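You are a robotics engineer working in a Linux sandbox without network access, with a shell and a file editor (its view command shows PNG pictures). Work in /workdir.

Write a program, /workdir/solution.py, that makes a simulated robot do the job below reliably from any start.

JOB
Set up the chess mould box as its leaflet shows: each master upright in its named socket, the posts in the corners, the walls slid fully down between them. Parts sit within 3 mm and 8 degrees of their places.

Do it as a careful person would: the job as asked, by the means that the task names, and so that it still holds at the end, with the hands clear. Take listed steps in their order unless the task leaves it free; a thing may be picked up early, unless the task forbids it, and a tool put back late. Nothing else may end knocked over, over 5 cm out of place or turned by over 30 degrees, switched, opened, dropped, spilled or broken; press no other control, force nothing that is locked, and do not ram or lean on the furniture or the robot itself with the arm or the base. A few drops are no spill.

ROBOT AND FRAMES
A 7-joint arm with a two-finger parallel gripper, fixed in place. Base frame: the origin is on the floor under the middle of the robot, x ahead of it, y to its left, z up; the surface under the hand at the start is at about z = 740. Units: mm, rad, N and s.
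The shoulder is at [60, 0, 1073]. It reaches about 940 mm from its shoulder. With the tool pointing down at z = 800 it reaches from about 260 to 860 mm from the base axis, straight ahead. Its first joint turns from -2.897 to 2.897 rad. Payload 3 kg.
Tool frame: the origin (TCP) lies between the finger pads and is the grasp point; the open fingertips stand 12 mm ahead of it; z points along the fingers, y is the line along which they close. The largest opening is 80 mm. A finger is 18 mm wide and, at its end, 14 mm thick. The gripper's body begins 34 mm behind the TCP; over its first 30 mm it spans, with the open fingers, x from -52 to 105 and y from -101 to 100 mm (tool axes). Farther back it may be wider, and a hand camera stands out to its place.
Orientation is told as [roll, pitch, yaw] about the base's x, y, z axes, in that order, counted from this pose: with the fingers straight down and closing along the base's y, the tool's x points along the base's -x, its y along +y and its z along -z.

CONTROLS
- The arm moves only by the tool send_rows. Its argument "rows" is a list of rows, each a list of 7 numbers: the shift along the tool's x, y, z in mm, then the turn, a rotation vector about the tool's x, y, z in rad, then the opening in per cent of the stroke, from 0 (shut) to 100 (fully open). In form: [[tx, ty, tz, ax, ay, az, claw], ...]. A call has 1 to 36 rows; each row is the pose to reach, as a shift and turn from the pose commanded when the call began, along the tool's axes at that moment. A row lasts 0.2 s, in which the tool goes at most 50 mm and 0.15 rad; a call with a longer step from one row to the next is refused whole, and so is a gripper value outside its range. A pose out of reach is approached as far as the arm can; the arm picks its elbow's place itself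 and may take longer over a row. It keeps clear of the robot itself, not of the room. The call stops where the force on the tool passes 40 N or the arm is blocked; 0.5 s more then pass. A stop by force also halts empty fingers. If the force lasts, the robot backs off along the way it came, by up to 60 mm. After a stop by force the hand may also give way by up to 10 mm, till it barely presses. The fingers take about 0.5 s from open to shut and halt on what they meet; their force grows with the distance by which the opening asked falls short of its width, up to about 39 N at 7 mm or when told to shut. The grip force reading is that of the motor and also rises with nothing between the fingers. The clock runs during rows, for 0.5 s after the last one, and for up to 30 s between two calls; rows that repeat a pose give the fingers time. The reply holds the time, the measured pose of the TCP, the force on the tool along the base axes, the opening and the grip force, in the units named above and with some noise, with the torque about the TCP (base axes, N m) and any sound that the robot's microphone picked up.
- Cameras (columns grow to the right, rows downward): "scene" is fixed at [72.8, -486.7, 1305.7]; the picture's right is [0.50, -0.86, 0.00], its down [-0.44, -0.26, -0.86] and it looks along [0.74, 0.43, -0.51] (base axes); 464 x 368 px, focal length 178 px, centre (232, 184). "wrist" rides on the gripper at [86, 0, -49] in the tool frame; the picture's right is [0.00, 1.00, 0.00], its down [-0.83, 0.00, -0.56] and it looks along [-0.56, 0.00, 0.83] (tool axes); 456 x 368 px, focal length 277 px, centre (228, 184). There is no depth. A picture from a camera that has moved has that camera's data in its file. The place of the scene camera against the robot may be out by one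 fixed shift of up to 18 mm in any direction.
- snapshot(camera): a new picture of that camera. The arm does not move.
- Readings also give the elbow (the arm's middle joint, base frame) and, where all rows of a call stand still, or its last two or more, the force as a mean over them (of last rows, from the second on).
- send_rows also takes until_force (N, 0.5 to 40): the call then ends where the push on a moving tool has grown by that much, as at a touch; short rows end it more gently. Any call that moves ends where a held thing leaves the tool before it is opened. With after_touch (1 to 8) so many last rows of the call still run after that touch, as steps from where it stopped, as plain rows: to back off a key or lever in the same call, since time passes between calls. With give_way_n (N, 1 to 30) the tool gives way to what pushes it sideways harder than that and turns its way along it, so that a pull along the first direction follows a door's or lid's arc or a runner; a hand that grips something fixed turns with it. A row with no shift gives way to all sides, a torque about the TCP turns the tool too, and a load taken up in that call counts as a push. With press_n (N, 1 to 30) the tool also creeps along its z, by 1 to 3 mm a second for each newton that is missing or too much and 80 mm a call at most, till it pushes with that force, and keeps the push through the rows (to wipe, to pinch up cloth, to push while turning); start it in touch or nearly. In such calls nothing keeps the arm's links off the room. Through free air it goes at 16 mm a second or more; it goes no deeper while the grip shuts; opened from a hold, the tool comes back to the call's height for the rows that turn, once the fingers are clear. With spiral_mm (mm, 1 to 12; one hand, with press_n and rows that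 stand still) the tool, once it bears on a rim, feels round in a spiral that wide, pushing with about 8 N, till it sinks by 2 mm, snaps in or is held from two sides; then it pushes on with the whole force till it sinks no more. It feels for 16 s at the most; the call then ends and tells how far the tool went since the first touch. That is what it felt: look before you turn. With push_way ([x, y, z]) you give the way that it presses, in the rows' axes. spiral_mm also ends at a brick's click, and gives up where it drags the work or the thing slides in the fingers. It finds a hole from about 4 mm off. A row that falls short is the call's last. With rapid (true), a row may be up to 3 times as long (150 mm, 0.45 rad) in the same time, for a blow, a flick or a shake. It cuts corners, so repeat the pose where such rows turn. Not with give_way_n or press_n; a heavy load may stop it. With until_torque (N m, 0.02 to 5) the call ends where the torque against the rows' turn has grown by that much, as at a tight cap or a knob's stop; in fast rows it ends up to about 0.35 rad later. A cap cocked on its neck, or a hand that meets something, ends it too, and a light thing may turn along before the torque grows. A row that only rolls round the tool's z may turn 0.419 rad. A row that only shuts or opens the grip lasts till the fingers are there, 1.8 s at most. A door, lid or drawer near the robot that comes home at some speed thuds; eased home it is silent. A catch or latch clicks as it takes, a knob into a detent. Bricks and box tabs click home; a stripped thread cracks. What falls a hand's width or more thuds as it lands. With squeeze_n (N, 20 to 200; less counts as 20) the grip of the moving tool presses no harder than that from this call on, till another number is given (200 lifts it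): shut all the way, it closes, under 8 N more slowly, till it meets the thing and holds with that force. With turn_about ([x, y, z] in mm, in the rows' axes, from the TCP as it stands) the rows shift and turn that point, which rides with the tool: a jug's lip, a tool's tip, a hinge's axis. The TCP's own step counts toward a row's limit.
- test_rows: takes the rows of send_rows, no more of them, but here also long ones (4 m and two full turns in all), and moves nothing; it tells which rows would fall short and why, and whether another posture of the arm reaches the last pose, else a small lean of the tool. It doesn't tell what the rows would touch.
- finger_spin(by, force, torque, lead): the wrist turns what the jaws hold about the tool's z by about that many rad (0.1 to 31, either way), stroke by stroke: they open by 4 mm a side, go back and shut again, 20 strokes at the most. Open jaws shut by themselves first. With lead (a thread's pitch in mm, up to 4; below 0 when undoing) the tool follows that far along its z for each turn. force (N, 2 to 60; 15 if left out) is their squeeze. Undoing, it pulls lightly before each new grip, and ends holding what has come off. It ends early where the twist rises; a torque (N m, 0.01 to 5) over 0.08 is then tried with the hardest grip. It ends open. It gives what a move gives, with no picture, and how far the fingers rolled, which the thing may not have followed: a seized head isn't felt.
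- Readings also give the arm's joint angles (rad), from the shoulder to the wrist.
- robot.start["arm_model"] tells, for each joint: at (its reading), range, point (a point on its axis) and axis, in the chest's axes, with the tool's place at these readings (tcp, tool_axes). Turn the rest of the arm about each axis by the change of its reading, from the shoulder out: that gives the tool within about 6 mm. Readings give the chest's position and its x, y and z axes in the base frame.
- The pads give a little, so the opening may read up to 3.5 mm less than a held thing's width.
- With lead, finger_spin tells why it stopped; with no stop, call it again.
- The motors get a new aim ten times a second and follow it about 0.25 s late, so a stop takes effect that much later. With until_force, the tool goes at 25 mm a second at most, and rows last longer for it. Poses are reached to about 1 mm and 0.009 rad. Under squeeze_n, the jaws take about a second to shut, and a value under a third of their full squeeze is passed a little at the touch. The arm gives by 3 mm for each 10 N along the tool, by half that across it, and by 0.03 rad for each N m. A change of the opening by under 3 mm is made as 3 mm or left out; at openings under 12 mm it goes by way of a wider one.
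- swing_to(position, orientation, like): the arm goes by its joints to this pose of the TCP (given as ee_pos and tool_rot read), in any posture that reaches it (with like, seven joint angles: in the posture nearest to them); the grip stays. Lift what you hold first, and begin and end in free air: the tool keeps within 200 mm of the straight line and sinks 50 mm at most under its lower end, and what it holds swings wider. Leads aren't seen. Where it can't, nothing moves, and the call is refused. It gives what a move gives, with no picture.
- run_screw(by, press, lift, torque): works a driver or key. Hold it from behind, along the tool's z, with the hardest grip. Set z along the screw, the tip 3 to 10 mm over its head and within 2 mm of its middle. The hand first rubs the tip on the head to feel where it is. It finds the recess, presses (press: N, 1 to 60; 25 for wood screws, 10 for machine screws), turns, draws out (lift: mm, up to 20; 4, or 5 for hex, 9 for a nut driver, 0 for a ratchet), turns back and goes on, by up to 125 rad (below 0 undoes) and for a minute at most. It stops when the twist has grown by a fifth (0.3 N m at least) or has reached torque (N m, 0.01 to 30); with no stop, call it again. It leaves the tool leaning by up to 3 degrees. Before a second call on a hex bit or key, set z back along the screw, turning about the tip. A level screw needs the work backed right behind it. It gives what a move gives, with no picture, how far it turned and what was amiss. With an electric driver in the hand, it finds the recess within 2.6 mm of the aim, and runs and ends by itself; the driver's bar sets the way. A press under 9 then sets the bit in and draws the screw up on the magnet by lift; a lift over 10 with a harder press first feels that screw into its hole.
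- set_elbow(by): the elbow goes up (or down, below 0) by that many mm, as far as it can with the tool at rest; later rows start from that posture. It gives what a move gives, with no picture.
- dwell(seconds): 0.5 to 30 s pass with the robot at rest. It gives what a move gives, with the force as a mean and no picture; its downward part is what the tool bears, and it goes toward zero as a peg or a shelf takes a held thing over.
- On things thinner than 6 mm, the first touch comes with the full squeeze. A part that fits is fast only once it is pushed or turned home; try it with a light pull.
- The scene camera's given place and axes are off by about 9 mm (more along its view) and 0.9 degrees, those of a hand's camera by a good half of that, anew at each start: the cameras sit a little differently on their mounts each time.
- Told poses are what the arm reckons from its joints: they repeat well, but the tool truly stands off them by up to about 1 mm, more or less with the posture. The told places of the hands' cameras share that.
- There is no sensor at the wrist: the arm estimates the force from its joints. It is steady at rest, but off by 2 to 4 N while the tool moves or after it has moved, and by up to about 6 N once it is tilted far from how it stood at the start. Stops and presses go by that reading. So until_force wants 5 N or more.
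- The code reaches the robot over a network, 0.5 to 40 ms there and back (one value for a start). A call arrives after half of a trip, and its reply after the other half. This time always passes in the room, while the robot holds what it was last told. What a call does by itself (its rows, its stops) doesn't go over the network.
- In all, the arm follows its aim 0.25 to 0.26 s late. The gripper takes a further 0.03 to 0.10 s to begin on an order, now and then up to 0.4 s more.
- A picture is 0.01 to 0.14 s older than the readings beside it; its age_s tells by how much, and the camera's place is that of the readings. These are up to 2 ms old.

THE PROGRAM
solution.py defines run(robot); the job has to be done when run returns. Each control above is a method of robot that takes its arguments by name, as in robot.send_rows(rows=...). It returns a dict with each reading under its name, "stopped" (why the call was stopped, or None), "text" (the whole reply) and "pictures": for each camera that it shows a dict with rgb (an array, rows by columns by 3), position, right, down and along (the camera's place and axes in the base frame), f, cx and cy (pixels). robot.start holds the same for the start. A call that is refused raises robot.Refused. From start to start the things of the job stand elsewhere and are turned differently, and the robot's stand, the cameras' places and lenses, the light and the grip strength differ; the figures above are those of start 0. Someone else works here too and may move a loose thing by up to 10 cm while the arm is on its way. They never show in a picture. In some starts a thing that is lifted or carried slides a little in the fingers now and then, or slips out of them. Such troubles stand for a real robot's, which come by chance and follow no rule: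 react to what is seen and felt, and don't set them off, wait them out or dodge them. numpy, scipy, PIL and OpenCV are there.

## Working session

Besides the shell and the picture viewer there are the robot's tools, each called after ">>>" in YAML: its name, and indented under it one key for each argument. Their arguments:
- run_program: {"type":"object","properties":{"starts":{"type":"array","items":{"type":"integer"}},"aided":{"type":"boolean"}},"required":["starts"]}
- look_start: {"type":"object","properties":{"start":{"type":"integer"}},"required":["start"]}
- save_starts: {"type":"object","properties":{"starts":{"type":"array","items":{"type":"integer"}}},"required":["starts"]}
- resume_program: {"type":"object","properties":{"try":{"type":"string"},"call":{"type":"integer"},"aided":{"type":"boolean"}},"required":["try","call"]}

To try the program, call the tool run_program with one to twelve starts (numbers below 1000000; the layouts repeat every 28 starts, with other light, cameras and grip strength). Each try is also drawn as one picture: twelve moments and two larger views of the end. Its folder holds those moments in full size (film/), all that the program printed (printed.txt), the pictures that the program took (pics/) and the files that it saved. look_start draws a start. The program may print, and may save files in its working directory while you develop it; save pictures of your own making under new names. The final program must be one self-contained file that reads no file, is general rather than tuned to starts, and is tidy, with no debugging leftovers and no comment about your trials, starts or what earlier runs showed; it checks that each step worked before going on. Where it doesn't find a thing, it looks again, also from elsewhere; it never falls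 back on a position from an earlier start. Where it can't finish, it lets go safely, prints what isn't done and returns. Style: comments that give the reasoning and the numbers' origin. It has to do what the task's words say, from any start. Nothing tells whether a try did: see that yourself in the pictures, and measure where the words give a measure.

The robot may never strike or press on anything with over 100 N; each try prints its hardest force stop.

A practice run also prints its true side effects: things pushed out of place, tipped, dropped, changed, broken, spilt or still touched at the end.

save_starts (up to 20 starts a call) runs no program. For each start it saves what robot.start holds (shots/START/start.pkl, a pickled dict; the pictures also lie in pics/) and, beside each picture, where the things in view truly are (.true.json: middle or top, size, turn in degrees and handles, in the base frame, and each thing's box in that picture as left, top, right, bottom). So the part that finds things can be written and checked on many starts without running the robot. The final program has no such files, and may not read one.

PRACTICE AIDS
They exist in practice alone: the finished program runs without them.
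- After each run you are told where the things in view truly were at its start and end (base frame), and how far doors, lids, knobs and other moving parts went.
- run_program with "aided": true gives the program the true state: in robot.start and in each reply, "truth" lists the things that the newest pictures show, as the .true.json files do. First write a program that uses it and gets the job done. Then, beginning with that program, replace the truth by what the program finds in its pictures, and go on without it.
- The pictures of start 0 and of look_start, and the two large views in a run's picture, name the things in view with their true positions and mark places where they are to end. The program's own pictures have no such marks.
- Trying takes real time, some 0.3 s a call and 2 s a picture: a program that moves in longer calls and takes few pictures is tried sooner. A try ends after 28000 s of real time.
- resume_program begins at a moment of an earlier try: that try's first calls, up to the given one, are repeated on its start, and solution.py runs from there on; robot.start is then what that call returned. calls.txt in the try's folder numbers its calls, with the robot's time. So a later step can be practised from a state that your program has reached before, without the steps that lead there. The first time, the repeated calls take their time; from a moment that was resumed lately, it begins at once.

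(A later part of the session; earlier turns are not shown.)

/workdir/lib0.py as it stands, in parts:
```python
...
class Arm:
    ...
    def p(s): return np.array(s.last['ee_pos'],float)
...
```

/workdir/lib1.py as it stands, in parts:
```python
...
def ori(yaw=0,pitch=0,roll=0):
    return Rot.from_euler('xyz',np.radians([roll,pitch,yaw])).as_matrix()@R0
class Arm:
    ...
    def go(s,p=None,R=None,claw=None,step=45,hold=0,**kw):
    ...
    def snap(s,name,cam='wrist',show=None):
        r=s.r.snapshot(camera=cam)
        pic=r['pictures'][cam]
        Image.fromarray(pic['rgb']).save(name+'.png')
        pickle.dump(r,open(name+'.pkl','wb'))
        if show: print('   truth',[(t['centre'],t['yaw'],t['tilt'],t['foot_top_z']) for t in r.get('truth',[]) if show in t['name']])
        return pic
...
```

```bash
mkdir -p /workdir/src && cd /workdir && cat > src/10_shapes.py <<'E'
import cv2
import numpy as np
from scipy import ndimage, sparse
from scipy.sparse.csgraph import dijkstra
from scipy.spatial.transform import Rotation

UP = np.array([0.0, 0.0, 1.0])
TABLE_Z, BOARD_Z, CLEAT_Z, BASE_Z = 740.0, 749.0, 761.0, 765.0
SOCKET_Z, HOLE_Z, POST_TOP_Z = 760.0, 753.0, 841.0
RACKS_Y = (-160.0, -215.0, -270.0, -325.0)


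def turn(axis, degrees):
    return Rotation.from_euler(axis, degrees, degrees=True).as_matrix()


def box(x, y, z):
    return np.array([(a, b, c) for a in x for b in y for c in z], float)


def lathe(foot, *upper):
    profile = [(foot - 1, 0), (foot, 1), (foot, 6.7), (0.82 * foot, 10), (0.6 * foot, 13), *upper]
    a = np.linspace(0, 2 * np.pi, 40, endpoint=False)
    rings = [np.c_[r * np.cos(a), r * np.sin(a), np.full(len(a), z)] for r, z in profile]
    return [np.vstack(rings[:4])] + [np.vstack(pair) for pair in zip(rings[3:], rings[4:])]


def slab(half, *outline):
    return np.array([(x, y, z) for x in (-half, half) for y, z in outline], float)


SHAPES = {
    'king': lathe(16, (6, 40), (10.6, 40.3), (10.6, 42.3), (6.2, 43.5), (9.6, 54.7), (1.6, 57))
    + [box((-1.5, 1.5), (-1.6, 1.6), (56, 67.5)), box((-1.5, 1.5), (-4.8, 4.8), (61.3, 64.5))],
    'queen': lathe(15, (5.4, 38.5), (9.9, 39), (9.9, 41), (6, 42), (9, 54), (8.6, 55.5), (2, 57), (1.5, 60)),
    'bishop': lathe(13.5, (5.2, 31), (8.7, 31.3), (8.7, 33.5), (4.5, 34.5), (7, 41), (2, 50), (1.8, 53)),
    'rook': lathe(13, (7.8, 31), (10.2, 34), (10.2, 44.5)),
    'pawn': lathe(11.5, (4.6, 23), (7.8, 24), (7.8, 26), (4.2, 26.9), (6.2, 29.3), (6.9, 32.3),
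                  (6.2, 35.3), (3.8, 38.1), (0.5, 39.2)),
    'knight': lathe(14, (8.8, 15.5))
    + [slab(5, (6, 16), (5, 27), (2, 33), (-7, 40), (-9.5, 27), (-8, 16)),
       slab(5, (2, 33), (10, 32), (11, 37), (2, 46), (-3, 46), (-7, 40)),
       slab(2, (1.5, 46), (-0.5, 50), (-2.5, 46))],
    'post': [box((sx * 3, sx * 10), (sy * 3, sy * 10), (0, 88)) for sx in (-1, 1) for sy in (-1, 1)]
    + [box((-5, 5), (-5, 5), (0, 88))],
    'long': [box((-76.5, 76.5), (-2.5, 2.5), (0, 78))],
    'short': [box((-50.5, 50.5), (-2.5, 2.5), (0, 78))],
}


class Pose:
    def __init__(self, p=(0, 0, 0), R=np.eye(3)):
        self.p, self.R = np.array(p, float), np.array(R, float)

    def __call__(self, points):
        return np.asarray(points, float) @ self.R.T + self.p

    def __mul__(self, other):
        return Pose(self(other.p), self.R @ other.R)

    def inv(self):
        return Pose(-self.R.T @ self.p, self.R.T)

    def shifted(self, by):
        return Pose(self.p + by, self.R)


def down(yaw=0.0, lean=0.0):
    return turn('z', yaw) @ turn('y', -lean) @ np.diag([-1.0, 1.0, -1.0])
E
cat > plan0.py <<'E'
def lattice(x, y, z, step=7.0):
    axes = [np.linspace(a, b, int(np.ceil(abs(b - a) / step)) + 1) for a, b in (x, y, z)]
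    grid = np.stack(np.meshgrid(*axes), -1).reshape(-1, 3)
    skin = np.any((grid == [x[0], y[0], z[0]]) | (grid == [x[1], y[1], z[1]]), axis=1)
    return grid[skin]
HAND_BODY = np.vstack([lattice((-32, 32), (-101, 101), (-34, -34)), lattice((-53, -31), (-20, 20), (-38, -38)),
                       lattice((70, 112), (-15, 15), (-40, -40))])
def hand_points(opening):
    finger = np.vstack([lattice((-9, 9), (0, 14), (-9, 12)), lattice((-11, 11), (14, 27), (-20, -20))])
    finger[:, 1] += opening / 2
    return np.vstack([HAND_BODY, finger, finger * [1, -1, 1]])
def part_points(kind):
    if kind in ('long', 'short', 'post'):
        v = np.vstack(SHAPES[kind]); return lattice(*zip(v.min(0), v.max(0)))
    return np.vstack(SHAPES[kind])[::3]
CORNER=np.array([-480.,-640.]); CELL=2.
def height_map(things, margin):
    x, y = np.meshgrid(CORNER[0] + CELL * np.arange(480), CORNER[1] + CELL * np.arange(640), indexing='ij')
    H = np.maximum(TABLE_Z, TABLE_Z + (x - 200) * 2.4).astype(np.float32)
    H[(abs(x - 25) <= 155) & (abs(y) <= 380)] = BOARD_Z
    H[(abs(x) <= 88) & (abs(y) <= 114)] = CLEAT_Z
    H[(abs(x) <= 76) & (abs(y) <= 102)] = BASE_Z
    for r in RACKS_Y: H[(abs(x) <= 32) & (abs(y - r) <= 13)] = CLEAT_Z
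    for kind, pose in things:
        for piece in SHAPES[kind]:
            v = pose(piece); layer = np.zeros_like(H)
            cv2.fillConvexPoly(layer, cv2.convexHull(np.rint((v[:, 1::-1] - CORNER[::-1]) / CELL).astype(np.int32)), float(v[:, 2].max()))
            H = np.maximum(H, layer)
    k = 2 * int(round(margin / CELL)) + 1
    return cv2.dilate(H, cv2.getStructuringElement(cv2.MORPH_ELLIPSE, (k, k)))
def needed(H, pts):
    c = np.rint(pts[:, :2] / CELL).astype(int); low = {}
    for (i, j), z in zip(c, pts[:, 2]): low[i, j] = min(z, low.get((i, j), 1e9))
    P = np.pad(H, 120, mode='edge'); Z = np.zeros((240, 320), np.float32)
    for (i, j), z in low.items(): Z = np.maximum(Z, P[120 + i:600 + i:2, 120 + j:760 + j:2] - z)
    return Z
def route(H, pts, a, b, gap=8):
    w = Rotation.from_matrix(b.R @ a.R.T).as_rotvec(); n = int(np.linalg.norm(w) / .15) + 1
    Zs = [needed(H, pts @ (Rotation.from_rotvec(w * k / n).as_matrix() @ a.R).T) + gap for k in range(n + 1)]
    cell = lambda p: tuple(np.rint((p[:2] - CORNER) / 4).astype(int))
    ca, cb = cell(a.p), cell(b.p); idx = np.arange(240 * 320).reshape(240, 320)
    def search(free, c):
        E = []
        for di, dj in ((0, 1), (1, 0), (1, 1), (1, -1)):
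            m = free & np.roll(free, (-di, -dj), (0, 1)); m[-1] = m[:, 0] = m[:, -1] = False
            E.append((idx[m], idx[m] + di * 320 + dj, np.full(m.sum(), np.hypot(di, dj))))
        i, j, d = map(np.concatenate, zip(*E))
        return dijkstra(sparse.csr_matrix((d, (i, j)), (idx.size,) * 2), False, idx[c], True)
    for level in max(Zs[0][ca], Zs[-1][cb], a.p[2], b.p[2]) + np.array([0.1, 6, 12, 20, 30, 45, 60, 80, 100, 130]):
        fa, fb = Zs[0] <= level, Zs[-1] <= level
        (da, pa), (db, pb) = search(fa, ca), search(fb, cb)
        tot = np.where(np.max(Zs, 0).ravel() <= level, da + db, np.inf); m = tot.argmin()
        if np.isfinite(tot[m]): break
    def leg(free, pred, end):
        path = [m]
        while pred[path[-1]] >= 0: path.append(pred[path[-1]])
        path = np.array(np.unravel_index(path, idx.shape)).T; out = [0]
        while out[-1] < len(path) - 1:
            out.append(next(j for j in range(len(path) - 1, out[-1], -1) if j == out[-1] + 1 or free[tuple(np.rint(np.linspace(path[out[-1]], path[j], 200)).astype(int).T)].all()))
        return [CORNER + 4 * path[k] for k in out[:-1]] + [end.p[:2]]
    return [Pose([*q, level], a.R) for q in leg(fa, pa, a)[::-1]] + [Pose([*q, level], b.R) for q in leg(fb, pb, b)]
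E
cat > aided2.py <<'E'
import builtins
_log=open('log.txt','w')
def print(*a,**k): builtins.print(*a,**k,file=_log,flush=True)
def run(robot):
    a=Arm(robot); a.v=False
    def truth(cam='wrist'): return robot.snapshot(camera=cam)['truth']
    T=robot.start['truth']
    ws=[t for t in T if 'wall' in t['name']]; psi=ws[0]['yaw']; Rb=turn('z',psi)
    O=np.mean([t['centre'] for t in ws],0)+Rb@[0,242.5,0]; O[2]=0
    B=Pose(O,Rb); W=lambda x,y,z: B([x,y,z])
    def kind(t): return next((k for k in SHAPES if k in t['name'] and 'board' not in t['name']),None)
    def find(name,near):
        c=[t for t in truth() if name in t['name']]
        return min(c,key=lambda t:np.linalg.norm(np.array(t['centre'])-near)) if c else None
    def inhand(name,tag):
        t=find(name,a.p+[0,0,-20])
        if t is None: print('   ',tag,'unseen',a.last['opening']); return
        d=a.R.T@(np.array(t['centre'])-a.last['ee_pos']); print('   ',tag,d.round(0),t['tilt'],t['yaw'],'op',a.last['opening'],'t',a.last['time_s'],end=';'); return t
    def others(t0):
        out=[]
        for t in truth('scene'):
            if kind(t) and np.linalg.norm(np.array(t['centre'][:2])-t0['centre'][:2])>8:
                out.append((kind(t),B.inv()*Pose([*t['centre'][:2],t['foot_top_z'][0]],turn('z',t['yaw']))))
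        return out
    def ok(name,tag):
        if a.last['stopped'] or a.last['opening']<2:
            print('LOST at',tag,a.last['text'].split('\n')[-2:]); inhand(name,'now'); a.snap('lost'+name); a.snap('lost_s'+name,'scene'); print(); 
            a.go(claw=40,hold=2); a.go([*a.p[:2],930]); inhand(name,'after'); print(); return False
        return True
    def carry(name,t,hold,goal):
        here=B.inv()*Pose(a.p,a.R); inh=here.inv()*hold
        pts=np.vstack([hand_points(20),inh(part_points(name))])
        for q in route(height_map(others(t),6),pts,here,goal):
            q=B*q
            if np.linalg.norm(q.p-a.p)<2 and np.allclose(q.R,a.R,atol=.01): continue
            a.go(q.p,q.R,step=20); inhand(name,'z%d'%(q.p[2]-(here.p[2]-749)))
            if not ok(name,'carry'): return False
        return True
    a.go([*a.p[:2],1000],ori(psi))
    def place(name,Tg,depth):
        a.go(Tg+[0,0,depth+4],hold=2); inhand(name,'over')
        a.go(Tg+[0,0,-4],step=3,until_force=8)
        left=a.last['ee_pos'][2]-Tg[2]; print(' left %.1f'%left)
        if left>2.5 and depth<20: a.go(hold=30,press_n=10,spiral_mm=3)
    for name,home,h,sock in [('queen',(0,160),47,(22,-46)),('king',(0,290),48,(22,0)),('bishop',(0,225),36,(22,46)),('knight',(-75,290),38,(-22,-46)),('pawn',(-75,160),35,(-22,0)),('rook',(-75,225),39,(-22,46))]+[('post',(85,150+55*i),66,s) for i,s in enumerate([(56,-82),(56,82),(-56,-82),(-56,82)])]:
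        a.go(W(*home,max(890,a.p[2])),ori(psi),claw=44); a.go(W(*home,890),hold=1)
        t=find(name,W(*home,780)); P=np.array([*t['centre'][:2],749+h]); print(name,(Rb.T@(P-O)).round(),t['yaw']-psi+90)
        if t['tilt']>5: continue
        dy=(t['yaw']-psi+90+180)%360-180 if name=='knight' else 0
        gy=(dy+90+90)%180-90 if name=='knight' else 0
        a.go([*P[:2],890],ori(psi+gy),hold=1); a.go(P,hold=1)
        a.go(claw=0,hold=3); inhand(name,'grip')
        Tg=W(*sock,(753 if name=='post' else 760)+h)
        if not carry(name,t,B.inv()*Pose(P-[0,0,h],Rb),B.inv()*Pose([*Tg[:2],773+h],ori(psi+(gy-dy+180)%360-180))): continue
        place(name,Tg,12 if name=='post' else 5)
        a.go(claw=a.last['opening']+10,hold=2); a.go([*a.p[:2],890])
    for name,y,slot,tn,out in [('long',-270,(56,0),-90,(45,0)),('long',-325,(-56,0),-90,(-45,0)),('short',-160,(0,-82),0,(0,-45)),('short',-215,(0,82),0,(0,45))]:
        for th,s in [(0,30 if name=='long' else 0),(10,30),(15,35),(20,40),(22,50),(26,50)]:
            h=56 if th==0 else 68
            R=ori(psi,-th); P=W(-s,y,749+h); f=P-207*R[:,2]
            if np.hypot(f[0]-60,f[1])-88*np.cos(np.radians(th))<700: break
        print(name,th,s)
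        a.go([*a.p[:2],930]); a.go(P+[0,0,70],R,claw=30,hold=1); a.go(P,hold=1); a.go(claw=0,hold=3); t=inhand(name,'grip')
        Tg=W(*slot,765+h)+turn('z',psi+tn)@[-s,0,0]; St=Tg+Rb@[*out,8]
        if not carry(name,t,Pose([0,y,749]),B.inv()*Pose(St,ori(psi+tn,-th))): continue
        a.go([*St[:2],846+h],step=20); inhand(name,'risen')
        if not ok(name,'rise'): continue
        a.go([*Tg[:2],846+h],step=20); inhand(name,'across')
        if not ok(name,'across'): continue
        place(name,Tg,76)
        a.go(claw=16,hold=2); a.go([*a.p[:2],930])
E
cat lib1.py src/10_shapes.py plan0.py aided2.py > solution.py
```

```text
(no output)
```

>>> run_program:
  starts: [4,7,11,21]
  aided: true

```text
start 4: the program ran to its end; ended at 212 s after 261 calls; force stops 3, the hardest at 132 N; side effects: none; picture: runs/011_start4/film.png
truly, at the start (base frame, mm): blue bishop master middle [660.0, -60.0, 775.0], turned -90.0 degrees; white king master middle [660.0, 5.0, 782.0], turned -90.0 degrees; red queen master middle [660.0, -125.0, 779.0], turned -90.0 degrees; green rook master middle [585.0, -60.0, 771.0], turned -90.0 degrees; grey pawn master middle [604.0, -113.0, 768.0], turned 115.0 degrees; yellow knight master middle [585.0, 5.0, 774.0], turned -90.0 degrees; slotted corner post middle [745.0, -135.0, 793.0], turned -90.0 degrees; slotted corner post middle [745.0, -80.0, 793.0], turned -90.0 degrees; slotted corner post middle [745.0, -25.0, 793.0], turned -90.0 degrees; slotted corner post middle [745.0, 30.0, 793.0], turned -90.0 degrees; long mould wall middle [660.0, -610.0, 788.0], turned 0.0 degrees; long mould wall middle [660.0, -555.0, 788.0], turned 0.0 degrees; short mould wall middle [660.0, -500.0,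 788.0], turned 0.0 degrees; short mould wall middle [660.0, -445.0, 788.0], turned 0.0 degrees
truly, at the end (base frame, mm): red queen master middle [704.0, -195.0, 790.0], turned -90.0 degrees; slotted corner post middle [738.0, -230.0, 797.0], turned -89.0 degrees; long mould wall middle [681.0, -471.0, 788.0], turned 1.0 degrees; long mould wall middle [634.0, -262.0, 766.0], turned -148.0 degrees; short mould wall middle [687.0, -364.0, 788.0], turned 1.0 degrees; short mould wall middle [684.0, -312.0, 788.0], turned 1.0 degrees; chess mould leaflet middle [978.0, -299.0, 873.0], turned -93.0 degrees; mould base middle [680.0, -149.0, 757.0], turned -89.0 degrees; chess mould parts board middle [705.0, -148.0, 750.0], turned -89.0 degrees

start 7: the program ran to its end; ended at 239 s after 266 calls; force stops 1, the hardest at 67 N; side effects: none; picture: runs/011_start7/film.png
truly, at the start (base frame, mm): blue bishop master middle [660.0, -60.0, 775.0], turned -90.0 degrees; white king master middle [660.0, 5.0, 782.0], turned -90.0 degrees; red queen master middle [675.0, -138.0, 779.0], turned 2.0 degrees; green rook master middle [585.0, -60.0, 771.0], turned -90.0 degrees; grey pawn master middle [600.0, -130.0, 768.0], turned 147.0 degrees; yellow knight master middle [597.0, 16.0, 774.0], turned -27.0 degrees; slotted corner post middle [745.0, -135.0, 793.0], turned -90.0 degrees; slotted corner post middle [745.0, -80.0, 793.0], turned -90.0 degrees; slotted corner post middle [745.0, -25.0, 793.0], turned -90.0 degrees; slotted corner post middle [745.0, 30.0, 793.0], turned -90.0 degrees; long mould wall middle [660.0, -610.0, 788.0], turned 0.0 degrees; long mould wall middle [660.0, -555.0, 788.0], turned 0.0 degrees; short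 mould wall middle [660.0, -500.0, 788.0], turned 0.0 degrees; short mould wall middle [660.0, -445.0, 788.0], turned 0.0 degrees
truly, at the end (base frame, mm): blue bishop master middle [709.0, -42.0, 786.0], turned -88.0 degrees; white king master middle [711.0, -88.0, 793.0], turned -88.0 degrees; red queen master middle [713.0, -134.0, 790.0], turned 4.0 degrees; green rook master middle [666.0, -44.0, 782.0], turned -88.0 degrees; grey pawn master middle [667.0, -90.0, 779.0], turned 149.0 degrees; yellow knight master middle [668.0, -136.0, 785.0], turned -87.0 degrees; slotted corner post middle [742.0, -5.0, 797.0], turned -89.0 degrees; slotted corner post middle [635.0, -173.0, 797.0], turned -89.0 degrees; slotted corner post middle [630.0, -9.0, 797.0], turned -88.0 degrees; long mould wall middle [691.0, -412.0, 788.0], turned 2.0 degrees; long mould wall middle [809.0, -374.0, 751.0], turned -66.0 degrees; short mould wall middle [696.0, -275.0, 784.0], turned 2.0 degrees; short mould wall middle [693.0, -243.0, 791.0], turned 2.0 degrees; chess mould leaflet middle [978.0, -280.0, 873.0], turned -86.0 degrees; mould base middle [688.0, -89.0, 757.0], turned -88.0 degrees

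start 11: the program ran to its end; ended at 223 s after 254 calls; force stops 0; side effects: none; picture: runs/011_start11/film.png
truly, at the start (base frame, mm): blue bishop master middle [521.0, 480.0, 775.0], turned -49.0 degrees; white king master middle [463.0, 541.0, 782.0], turned -45.0 degrees; red queen master middle [572.0, 449.0, 779.0], turned 150.0 degrees; green rook master middle [456.0, 442.0, 771.0], turned -45.0 degrees; grey pawn master middle [502.0, 396.0, 768.0], turned -45.0 degrees; yellow knight master middle [410.0, 488.0, 774.0], turned -45.0 degrees; slotted corner post middle [622.0, 502.0, 793.0], turned -45.0 degrees; slotted corner post middle [583.0, 541.0, 793.0], turned -45.0 degrees; slotted corner post middle [544.0, 580.0, 793.0], turned -45.0 degrees; slotted corner post middle [506.0, 619.0, 793.0], turned -45.0 degrees; long mould wall middle [898.0, 106.0, 788.0], turned 45.0 degrees; long mould wall middle [859.0, 145.0, 788.0], turned 45.0 degrees; short mould wall middle [820.0, 184.0, 788.0], turned 45.0 degrees; short mould wall middle [781.0, 223.0, 788.0], turned 45.0 degrees
truly, at the end (base frame, mm): white king master middle [540.0, 524.0, 793.0], turned -45.0 degrees; red queen master middle [574.0, 492.0, 790.0], turned 151.0 degrees; green rook master middle [477.0, 524.0, 782.0], turned -44.0 degrees; slotted corner post middle [623.0, 491.0, 797.0], turned -44.0 degrees; slotted corner post middle [504.0, 604.0, 797.0], turned -44.0 degrees; slotted corner post middle [545.0, 410.0, 797.0], turned -44.0 degrees; long mould wall middle [757.0, 276.0, 788.0], turned 46.0 degrees; long mould wall middle [724.0, 357.0, 843.0], turned -41.0 degrees; short mould wall middle [671.0, 355.0, 788.0], turned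 46.0 degrees; short mould wall middle [638.0, 399.0, 788.0], turned 46.0 degrees; chess mould leaflet middle [870.0, 564.0, 873.0], turned -44.0 degrees

start 21: the program ran to its end; ended at 298 s after 293 calls; force stops 0; side effects: none; picture: runs/011_start21/film.png
truly, at the start (base frame, mm): blue bishop master middle [660.0, 140.0, 775.0], turned -90.0 degrees; white king master middle [671.0, 191.0, 782.0], turned -31.0 degrees; red queen master middle [660.0, 75.0, 779.0], turned -90.0 degrees; green rook master middle [585.0, 140.0, 771.0], turned -90.0 degrees; grey pawn master middle [594.0, 59.0, 768.0], turned 61.0 degrees; yellow knight master middle [601.0, 193.0, 774.0], turned 44.0 degrees; slotted corner post middle [745.0, 65.0, 793.0], turned -90.0 degrees; slotted corner post middle [745.0, 120.0, 793.0], turned -90.0 degrees; slotted corner post middle [745.0, 175.0, 793.0], turned -90.0 degrees; slotted corner post middle [745.0, 230.0, 793.0], turned -90.0 degrees; long mould wall middle [660.0, -410.0, 788.0], turned 0.0 degrees; long mould wall middle [660.0, -355.0, 788.0], turned 0.0 degrees; short mould wall middle [660.0, -300.0, 788.0], turned 0.0 degrees; short mould wall middle [660.0, -245.0, 788.0], turned 0.0 degrees; mould base middle [660.0, -85.0, 757.0], turned -90.0 degrees; chess mould parts board middle [685.0, -85.0, 750.0], turned -90.0 degrees
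truly, at the end (base frame, mm): blue bishop master middle [610.0, 424.0, 775.0], turned -87.0 degrees; white king master middle [612.0, 133.0, 793.0], turned -29.0 degrees; red queen master middle [613.0, 86.0, 790.0], turned -88.0 degrees; green rook master middle [567.0, 177.0, 782.0], turned -88.0 degrees; grey pawn master middle [568.0, 131.0, 779.0], turned 63.0 degrees; yellow knight master middle [569.0, 85.0, 785.0], turned -88.0 degrees; slotted corner post middle [647.0, 52.0, 797.0], turned -88.0 degrees; slotted corner post middle [642.0, 216.0, 797.0], turned -88.0 degrees; slotted corner post middle [535.0, 48.0, 797.0], turned -88.0 degrees; slotted corner post middle [531.0, 212.0, 797.0], turned -88.0 degrees; long mould wall middle [467.0, 112.0, 751.0], turned -93.0 degrees; long mould wall middle [694.0, 157.0, 760.0], turned -89.0 degrees; short mould wall middle [664.0, -2.0, 788.0], turned 0.0 degrees; short mould wall middle [591.0, 50.0, 804.0], turned 2.0 degrees; mould base middle [589.0, 132.0, 757.0], turned -88.0 degrees; chess mould parts board middle [614.0, 132.0, 750.0], turned -88.0 degrees
```

```bash
cd /workdir && N=$(ls -d runs/*/ | tail -1 | cut -c6-8); for f in runs/${N}_*/log.txt; do echo == $f; grep -B2 -A2 'LOST' $f | sed -E 's/ +/ /g; s/\. / /g; s/\.\]/]/g' | cut -c1-520; done
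```

```text
== runs/011_start11/log.txt
 grip [ 1 -0 10] 0 -49.0 op 16.4 t 44.9; z773 [ 1 0 10] 0 -49.0 op 16.4 t 46.0; z773 [ 1 0 10] 0 -49.0 op 16.4 t 46.8; z773 [ 1 0 10] 0 -49.0 op 16.4 t 48.9; over [ 0 -0 10] 0 -49.0 op 16.4 t 50.1; left 0.4
knight [-75 290 787] 0.0
 grip [-37 37 12] 0 -45.0 op 0.0 t 63.2; z773 [-37 37 36] 0 -45.0 op 0.0 t 64.3;LOST at carry ['chest position: [0.1, 0.2, 1073.1]', 'chest axes: [[1.0, 0.0, 0.0], [0.0, 1.0, -0.0001], [0.0, 0.0001, 1.0]]']
 now [-37 37 36] 0 -45.0 op 0.0 t 64.3;
 after [-37 37 155] 0 -45.0 op 40.0 t 67.0;
--
 z773 [-37 -0 5] 21 -37.0 op 4.8 t 183.3; z773 [-37 -0 5] 21 -45.0 op 4.8 t 185.1; risen [-37 1 4] 21 -45.0 op 4.8 t 186.4; across [-37 -0 4] 21 -45.0 op 4.8 t 187.6; over [-36 0 5] 21 -45.0 op 4.8 t 188.8; left 55.3
long 15 35
 grip [-49 220 41] 6 46.0 op 0.0 t 201.9; z773 [-43 220 64] 6 46.0 op 0.0 t 203.3;LOST at carry ['chest position: [0.2, 0.1, 1073.1]', 'chest axes: [[1.0, 0.0, -0.0001], [0.0, 1.0, 0.0], [0.0001, 0.0, 1.0]]']
 now [-43 220 64] 6 46.0 op 0.0 t 203.3;
 after [-20 220 150] 6 46.0 op 40.0 t 205.8;
short 0 0
 grip [-18 171 16] 6 46.0 op 0.0 t 210.8; z791 [-18 171 57] 6 46.0 op 0.0 t 212.1;LOST at carry ['chest position: [0.1, 0.1, 1073.1]', 'chest axes: [[1.0, 0.0, 0.0], [0.0, 1.0, 0.0], [0.0, 0.0, 1.0]]']
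 now [-18 171 57] 6 46.0 op 0.0 t 212.1;
 after [-17 172 140] 6 46.0 op 40.0 t 214.6;
short 0 0
 grip [-18 226 15] 6 46.0 op 0.0 t 219.2; z849 [-18 227 115] 6 46.0 op 0.0 t 221.0;LOST at carry ['chest position: [0.1, 0.1, 1073.1]', 'chest axes: [[1.0, 0.0, 0.0], [0.0, 1.0, 0.0], [0.0, 0.0, 1.0]]']
 now [-18 227 115] 6 46.0 op 0.0 t 221.0;
 after [-18 227 140] 6 46.0 op 40.0 t 223.4;
== runs/011_start21/log.txt
 grip [-2 1 14] 0 -31.0 op 19.7 t 24.9; z773 [-3 1 15] 0 -31.0 op 19.7 t 26.0; z773 [-2 1 14] 1 -31.0 op 19.7 t 26.9; z773 [-2 1 14] 0 -31.0 op 19.7 t 27.9; z773 [-2 1 14] 0 -31.0 op 19.7 t 31.1; over [-3 1 14] 0 -31.0 op 19.7 t 32.3; left 0.1
bishop [ 0 225 785] 0.0
 grip [-29 69 10] 0 -88.0 op 0.0 t 42.9; z776 [-29 68 38] 0 -88.0 op 0.0 t 44.0;LOST at carry ['chest position: [0.1, 0.0, 1072.9]', 'chest axes: [[1.0, 0.0, 0.0], [0.0, 1.0, 0.0], [0.0, 0.0, 1.0]]']
 now [-29 68 38] 0 -88.0 op 0.0 t 44.0;
 after [-29 69 156] 0 -88.0 op 40.0 t 46.9;
== runs/011_start4/log.txt
 go [592.8 5.4 810.5] -> [592.4, 5.3, 809.6] F [-0.1, -0.6, 0.0] op 0.0 ['stops so far: 1, the hardest at 56 N']
 grip [-25 67 53] 102 -110.0 op 0.0 t 60.0; go [592.8 5.4 834.7] -> [592.5, 5.1, 833.9] F [0.1, -0.4, -0.1] op 0.0 ['stops so far: 1, the hardest at 56 N']
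 z773 [-24 66 77] 102 -110.0 op 0.0 t 61.0;LOST at carry ['chest axes: [[1.0, 0.0, 0.0], [0.0, 1.0, 0.0], [0.0, 0.0, 1.0]]', 'stops so far: 1, the hardest at 56 N']
 now [-24 66 77] 102 -110.0 op 0.0 t 61.0;
 go [592.8 5.4 834.7] -> [592.5, 5.1, 833.7] F [0.2, -0.5, 0.0] op 40.0 ['stops so far: 1, the hardest at 56 N']
--
 z773 [ 0 0 47] 0 -90.0 op 19.5 t 142.1; go [736 -85 839.1] -> [735.5, -84.9, 839.4] F [0.5, -0.9, 0.1] op 19.5 ['stops so far: 1, the hardest at 56 N']
 z773 [-0 -0 46] 0 -90.0 op 19.5 t 143.4; go [ 604 -225 839.1] -> [604.4, -224.7, 838.9] F [-0.6, 0.3, -0.4] op 0.0 stopped in row 10: the held thing left the tool; the commanded pose is now the measured on ['stops so far: 1, the hardest at 56 N']
 z773 [-33 38 64] 90 -139.0 op 0.0 t 145.9;LOST at carry ['stops so far: 1, the hardest at 56 N', 'stopped in row 10: the held thing left the tool; the commanded pose is now the measured one']
 now [-33 38 64] 90 -139.0 op 0.0 t 145.9;
 go [ 604.4 -224.7 838.9] -> [604.3, -224.8, 838.8] F [-0.7, 0.0, -0.4] op 40.0 ['stops so far: 1, the hardest at 56 N']
--
 z773 [ 0 0 22] 1 -90.0 op 20.0 t 156.7; go [ 604 -145 839.1] -> [603.4, -144.7, 838.8] F [-0.2, 0.1, -0.6] op 19.2 ['stops so far: 1, the hardest at 56 N']
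 z773 [-27 1 45] 13 -90.0 op 19.2 t 159.2; go [ 604 -203 839.1] -> [604.0, -203.6, 839.5] F [0.1, -1.0, -0.9] op 0.0 stopped in row 3: the held thing left the tool; the commanded pose is now the measured one ['stops so far: 1, the hardest at 56 N']
 z773 [-17 30 59] 60 -59.0 op 0.0 t 160.4;LOST at carry ['stops so far: 1, the hardest at 56 N', 'stopped in row 3: the held thing left the tool; the commanded pose is now the measured one']
 now [-17 30 59] 60 -59.0 op 0.0 t 160.4;
 go [ 604 -203.6 839.5] -> [604.0, -203.4, 839.4] F [0.3, -0.9, -0.9] op 40.0 ['stops so far: 1, the hardest at 56 N']
--
 go [ 620 -610 817] -> [620.8, -609.9, 815.0] F [0.4, -0.5, -0.6] op 0.0 ['stops so far: 1, the hardest at 56 N']
 grip [-48 139 46] 5 1.0 op 0.0 t 191.6; go [ 620 -610 841.1] -> [621.1, -610.3, 839.0] F [0.8, -0.4, -1.4] op 0.0 ['stops so far: 1, the hardest at 56 N']
 z773 [-40 139 69] 5 1.0 op 0.0 t 193.0;LOST at carry ['chest axes: [[1.0, 0.0, 0.0], [0.0, 1.0, 0.0], [0.0, 0.0, 1.0]]', 'stops so far: 1, the hardest at 56 N']
 now [-40 139 69] 5 1.0 op 0.0 t 193.0;
 go [ 620 -610 841.1] -> [621.2, -609.9, 839.7] F [0.8, -0.1, -1.4] op 40.0 ['stops so far: 1, the hardest at 56 N']
--
 go [ 660.5 -445.2 839 ] -> [660.2, -445.2, 838.2] F [-1.0, -1.1, 0.3] op 0.0 ['stops so far: 2, the hardest at 68 N']
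 grip [-27 81 51] 0 1.0 op 0.0 t 200.2; go [ 660.5 -445.2 859.1] -> [660.3, -445.2, 858.1] F [-0.6, 0.0, -1.3] op 0.0 ['stops so far: 2, the hardest at 68 N']
 z769 [-27 81 70] 0 1.0 op 0.0 t 201.2;LOST at carry ['chest axes: [[1.0, 0.0, 0.0], [0.0, 1.0, 0.0], [0.0, 0.0, 1.0]]', 'stops so far: 2, the hardest at 68 N']
 now [-27 81 70] 0 1.0 op 0.0 t 201.2;
 go [ 660.5 -445.2 859.1] -> [660.5, -445.2, 858.2] F [-0.6, -0.1, -1.1] op 40.0 ['stops so far: 2, the hardest at 68 N']
--
 go [ 659.3 -500.1 839.1] -> [659.3, -500.0, 839.1] F [0.9, -1.0, -1.4] op 0.0 ['stops so far: 3, the hardest at 132 N']
 grip [-28 136 52] 0 1.0 op 0.0 t 208.1; go [ 659.3 -500.1 859.2] -> [659.2, -500.2, 858.6] F [0.5, -0.8, -1.1] op 0.0 ['stops so far: 3, the hardest at 132 N']
 z769 [-28 136 72] 0 1.0 op 0.0 t 209.1;LOST at carry ['chest axes: [[1.0, 0.0, 0.0], [0.0, 1.0, 0.0], [0.0, 0.0, 1.0]]', 'stops so far: 3, the hardest at 132 N']
 now [-28 136 72] 0 1.0 op 0.0 t 209.1;
 go [ 659.3 -500.1 859.2] -> [659.1, -500.1, 858.7] F [0.5, -0.8, -0.9] op 40.0 ['stops so far: 3, the hardest at 132 N']
== runs/011_start7/log.txt
 z773 [-24 -0 33] 0 -15.0 op 4.8 t 197.3; z773 [-41 -0 13] 35 -90.0 op 4.8 t 200.9; risen [-41 -2 14] 35 -90.0 op 4.8 t 202.3; across [-41 -1 13] 35 -90.0 op 4.8 t 203.4; over [-41 -1 13] 35 -90.0 op 4.8 t 204.5; left 41.8
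long 20 40
 grip [-56 192 52] 5 2.0 op 0.0 t 217.1; z773 [-48 192 76] 5 2.0 op 0.0 t 218.5;LOST at carry ['chest position: [0.1, 0.1, 1073.0]', 'chest axes: [[1.0, 0.0, 0.0], [0.0, 1.0, 0.0], [0.0, 0.0, 1.0]]']
 now [-48 192 76] 5 2.0 op 0.0 t 218.5;
 after [-19 191 159] 5 2.0 op 40.0 t 220.9;
--
 go [ 660.2 -444.8 840.1] -> [659.7, -444.9, 839.0] F [-0.4, -0.2, 0.7] op 0.0 ['stops so far: 1, the hardest at 67 N']
 grip [-36 169 56] 52 2.0 op 0.0 t 225.8; go [ 660.2 -444.8 926.5] -> [659.7, -444.7, 925.6] F [0.0, 0.3, 0.3] op 0.0 ['stops so far: 1, the hardest at 67 N']
 z835 [-36 169 143] 52 2.0 op 0.0 t 227.5;LOST at carry ['chest axes: [[1.0, 0.0, 0.0], [0.0, 1.0, 0.0], [0.0, 0.0, 1.0]]', 'stops so far: 1, the hardest at 67 N']
 now [-36 169 143] 52 2.0 op 0.0 t 227.5;
 go [ 660.2 -444.8 926.5] -> [659.8, -444.8, 925.6] F [0.1, 0.3, 0.3] op 40.0 ['stops so far: 1, the hardest at 67 N']
--
 go [ 660 -500 805] -> [659.4, -499.8, 803.5] F [-0.2, -0.1, 0.8] op 0.0 ['stops so far: 1, the hardest at 67 N']
 grip [-37 225 20] 52 2.0 op 0.0 t 234.4; go [ 660 -500 905.1] -> [659.5, -500.1, 903.9] F [-1.0, -0.7, -0.3] op 0.0 ['stops so far: 1, the hardest at 67 N']
 z849 [-36 225 120] 52 2.0 op 0.0 t 236.3;LOST at carry ['chest axes: [[1.0, 0.0, 0.0], [0.0, 1.0, 0.0], [0.0, 0.0, 1.0]]', 'stops so far: 1, the hardest at 67 N']
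 now [-36 225 120] 52 2.0 op 0.0 t 236.3;
 go [ 660 -500 905.1] -> [659.6, -500.1, 903.9] F [-0.9, -0.6, -0.1] op 40.0 ['stops so far: 1, the hardest at 67 N']
```

```bash
cd /workdir; ls; ls runs; ls runs/011_start21
```

```text
aided.py
aided2.py
an1.py
an2.py
cal5.npy
geo.py
lib0.py
lib1.py
pics
plan0.py
runs
sheet.py
shots
solution.py
src
start0
summ.py
summ.txt
summ2.py
t1.py
t2.py
t2lib.py
t3.py
t4.py
t5.py
v
002_start1
004_start0
005_start0
006_start0
007_start0
008_start0
009_start1
009_start11
009_start13
009_start21
009_start3
009_start4
009_start6
009_start7
010_start14
011_start11
011_start21
011_start4
011_start7
calls.txt
film
film.png
log.txt
lost_sbishop.pkl
lost_sbishop.png
lostbishop.pkl
lostbishop.png
pics
printed.txt
solution.py
```

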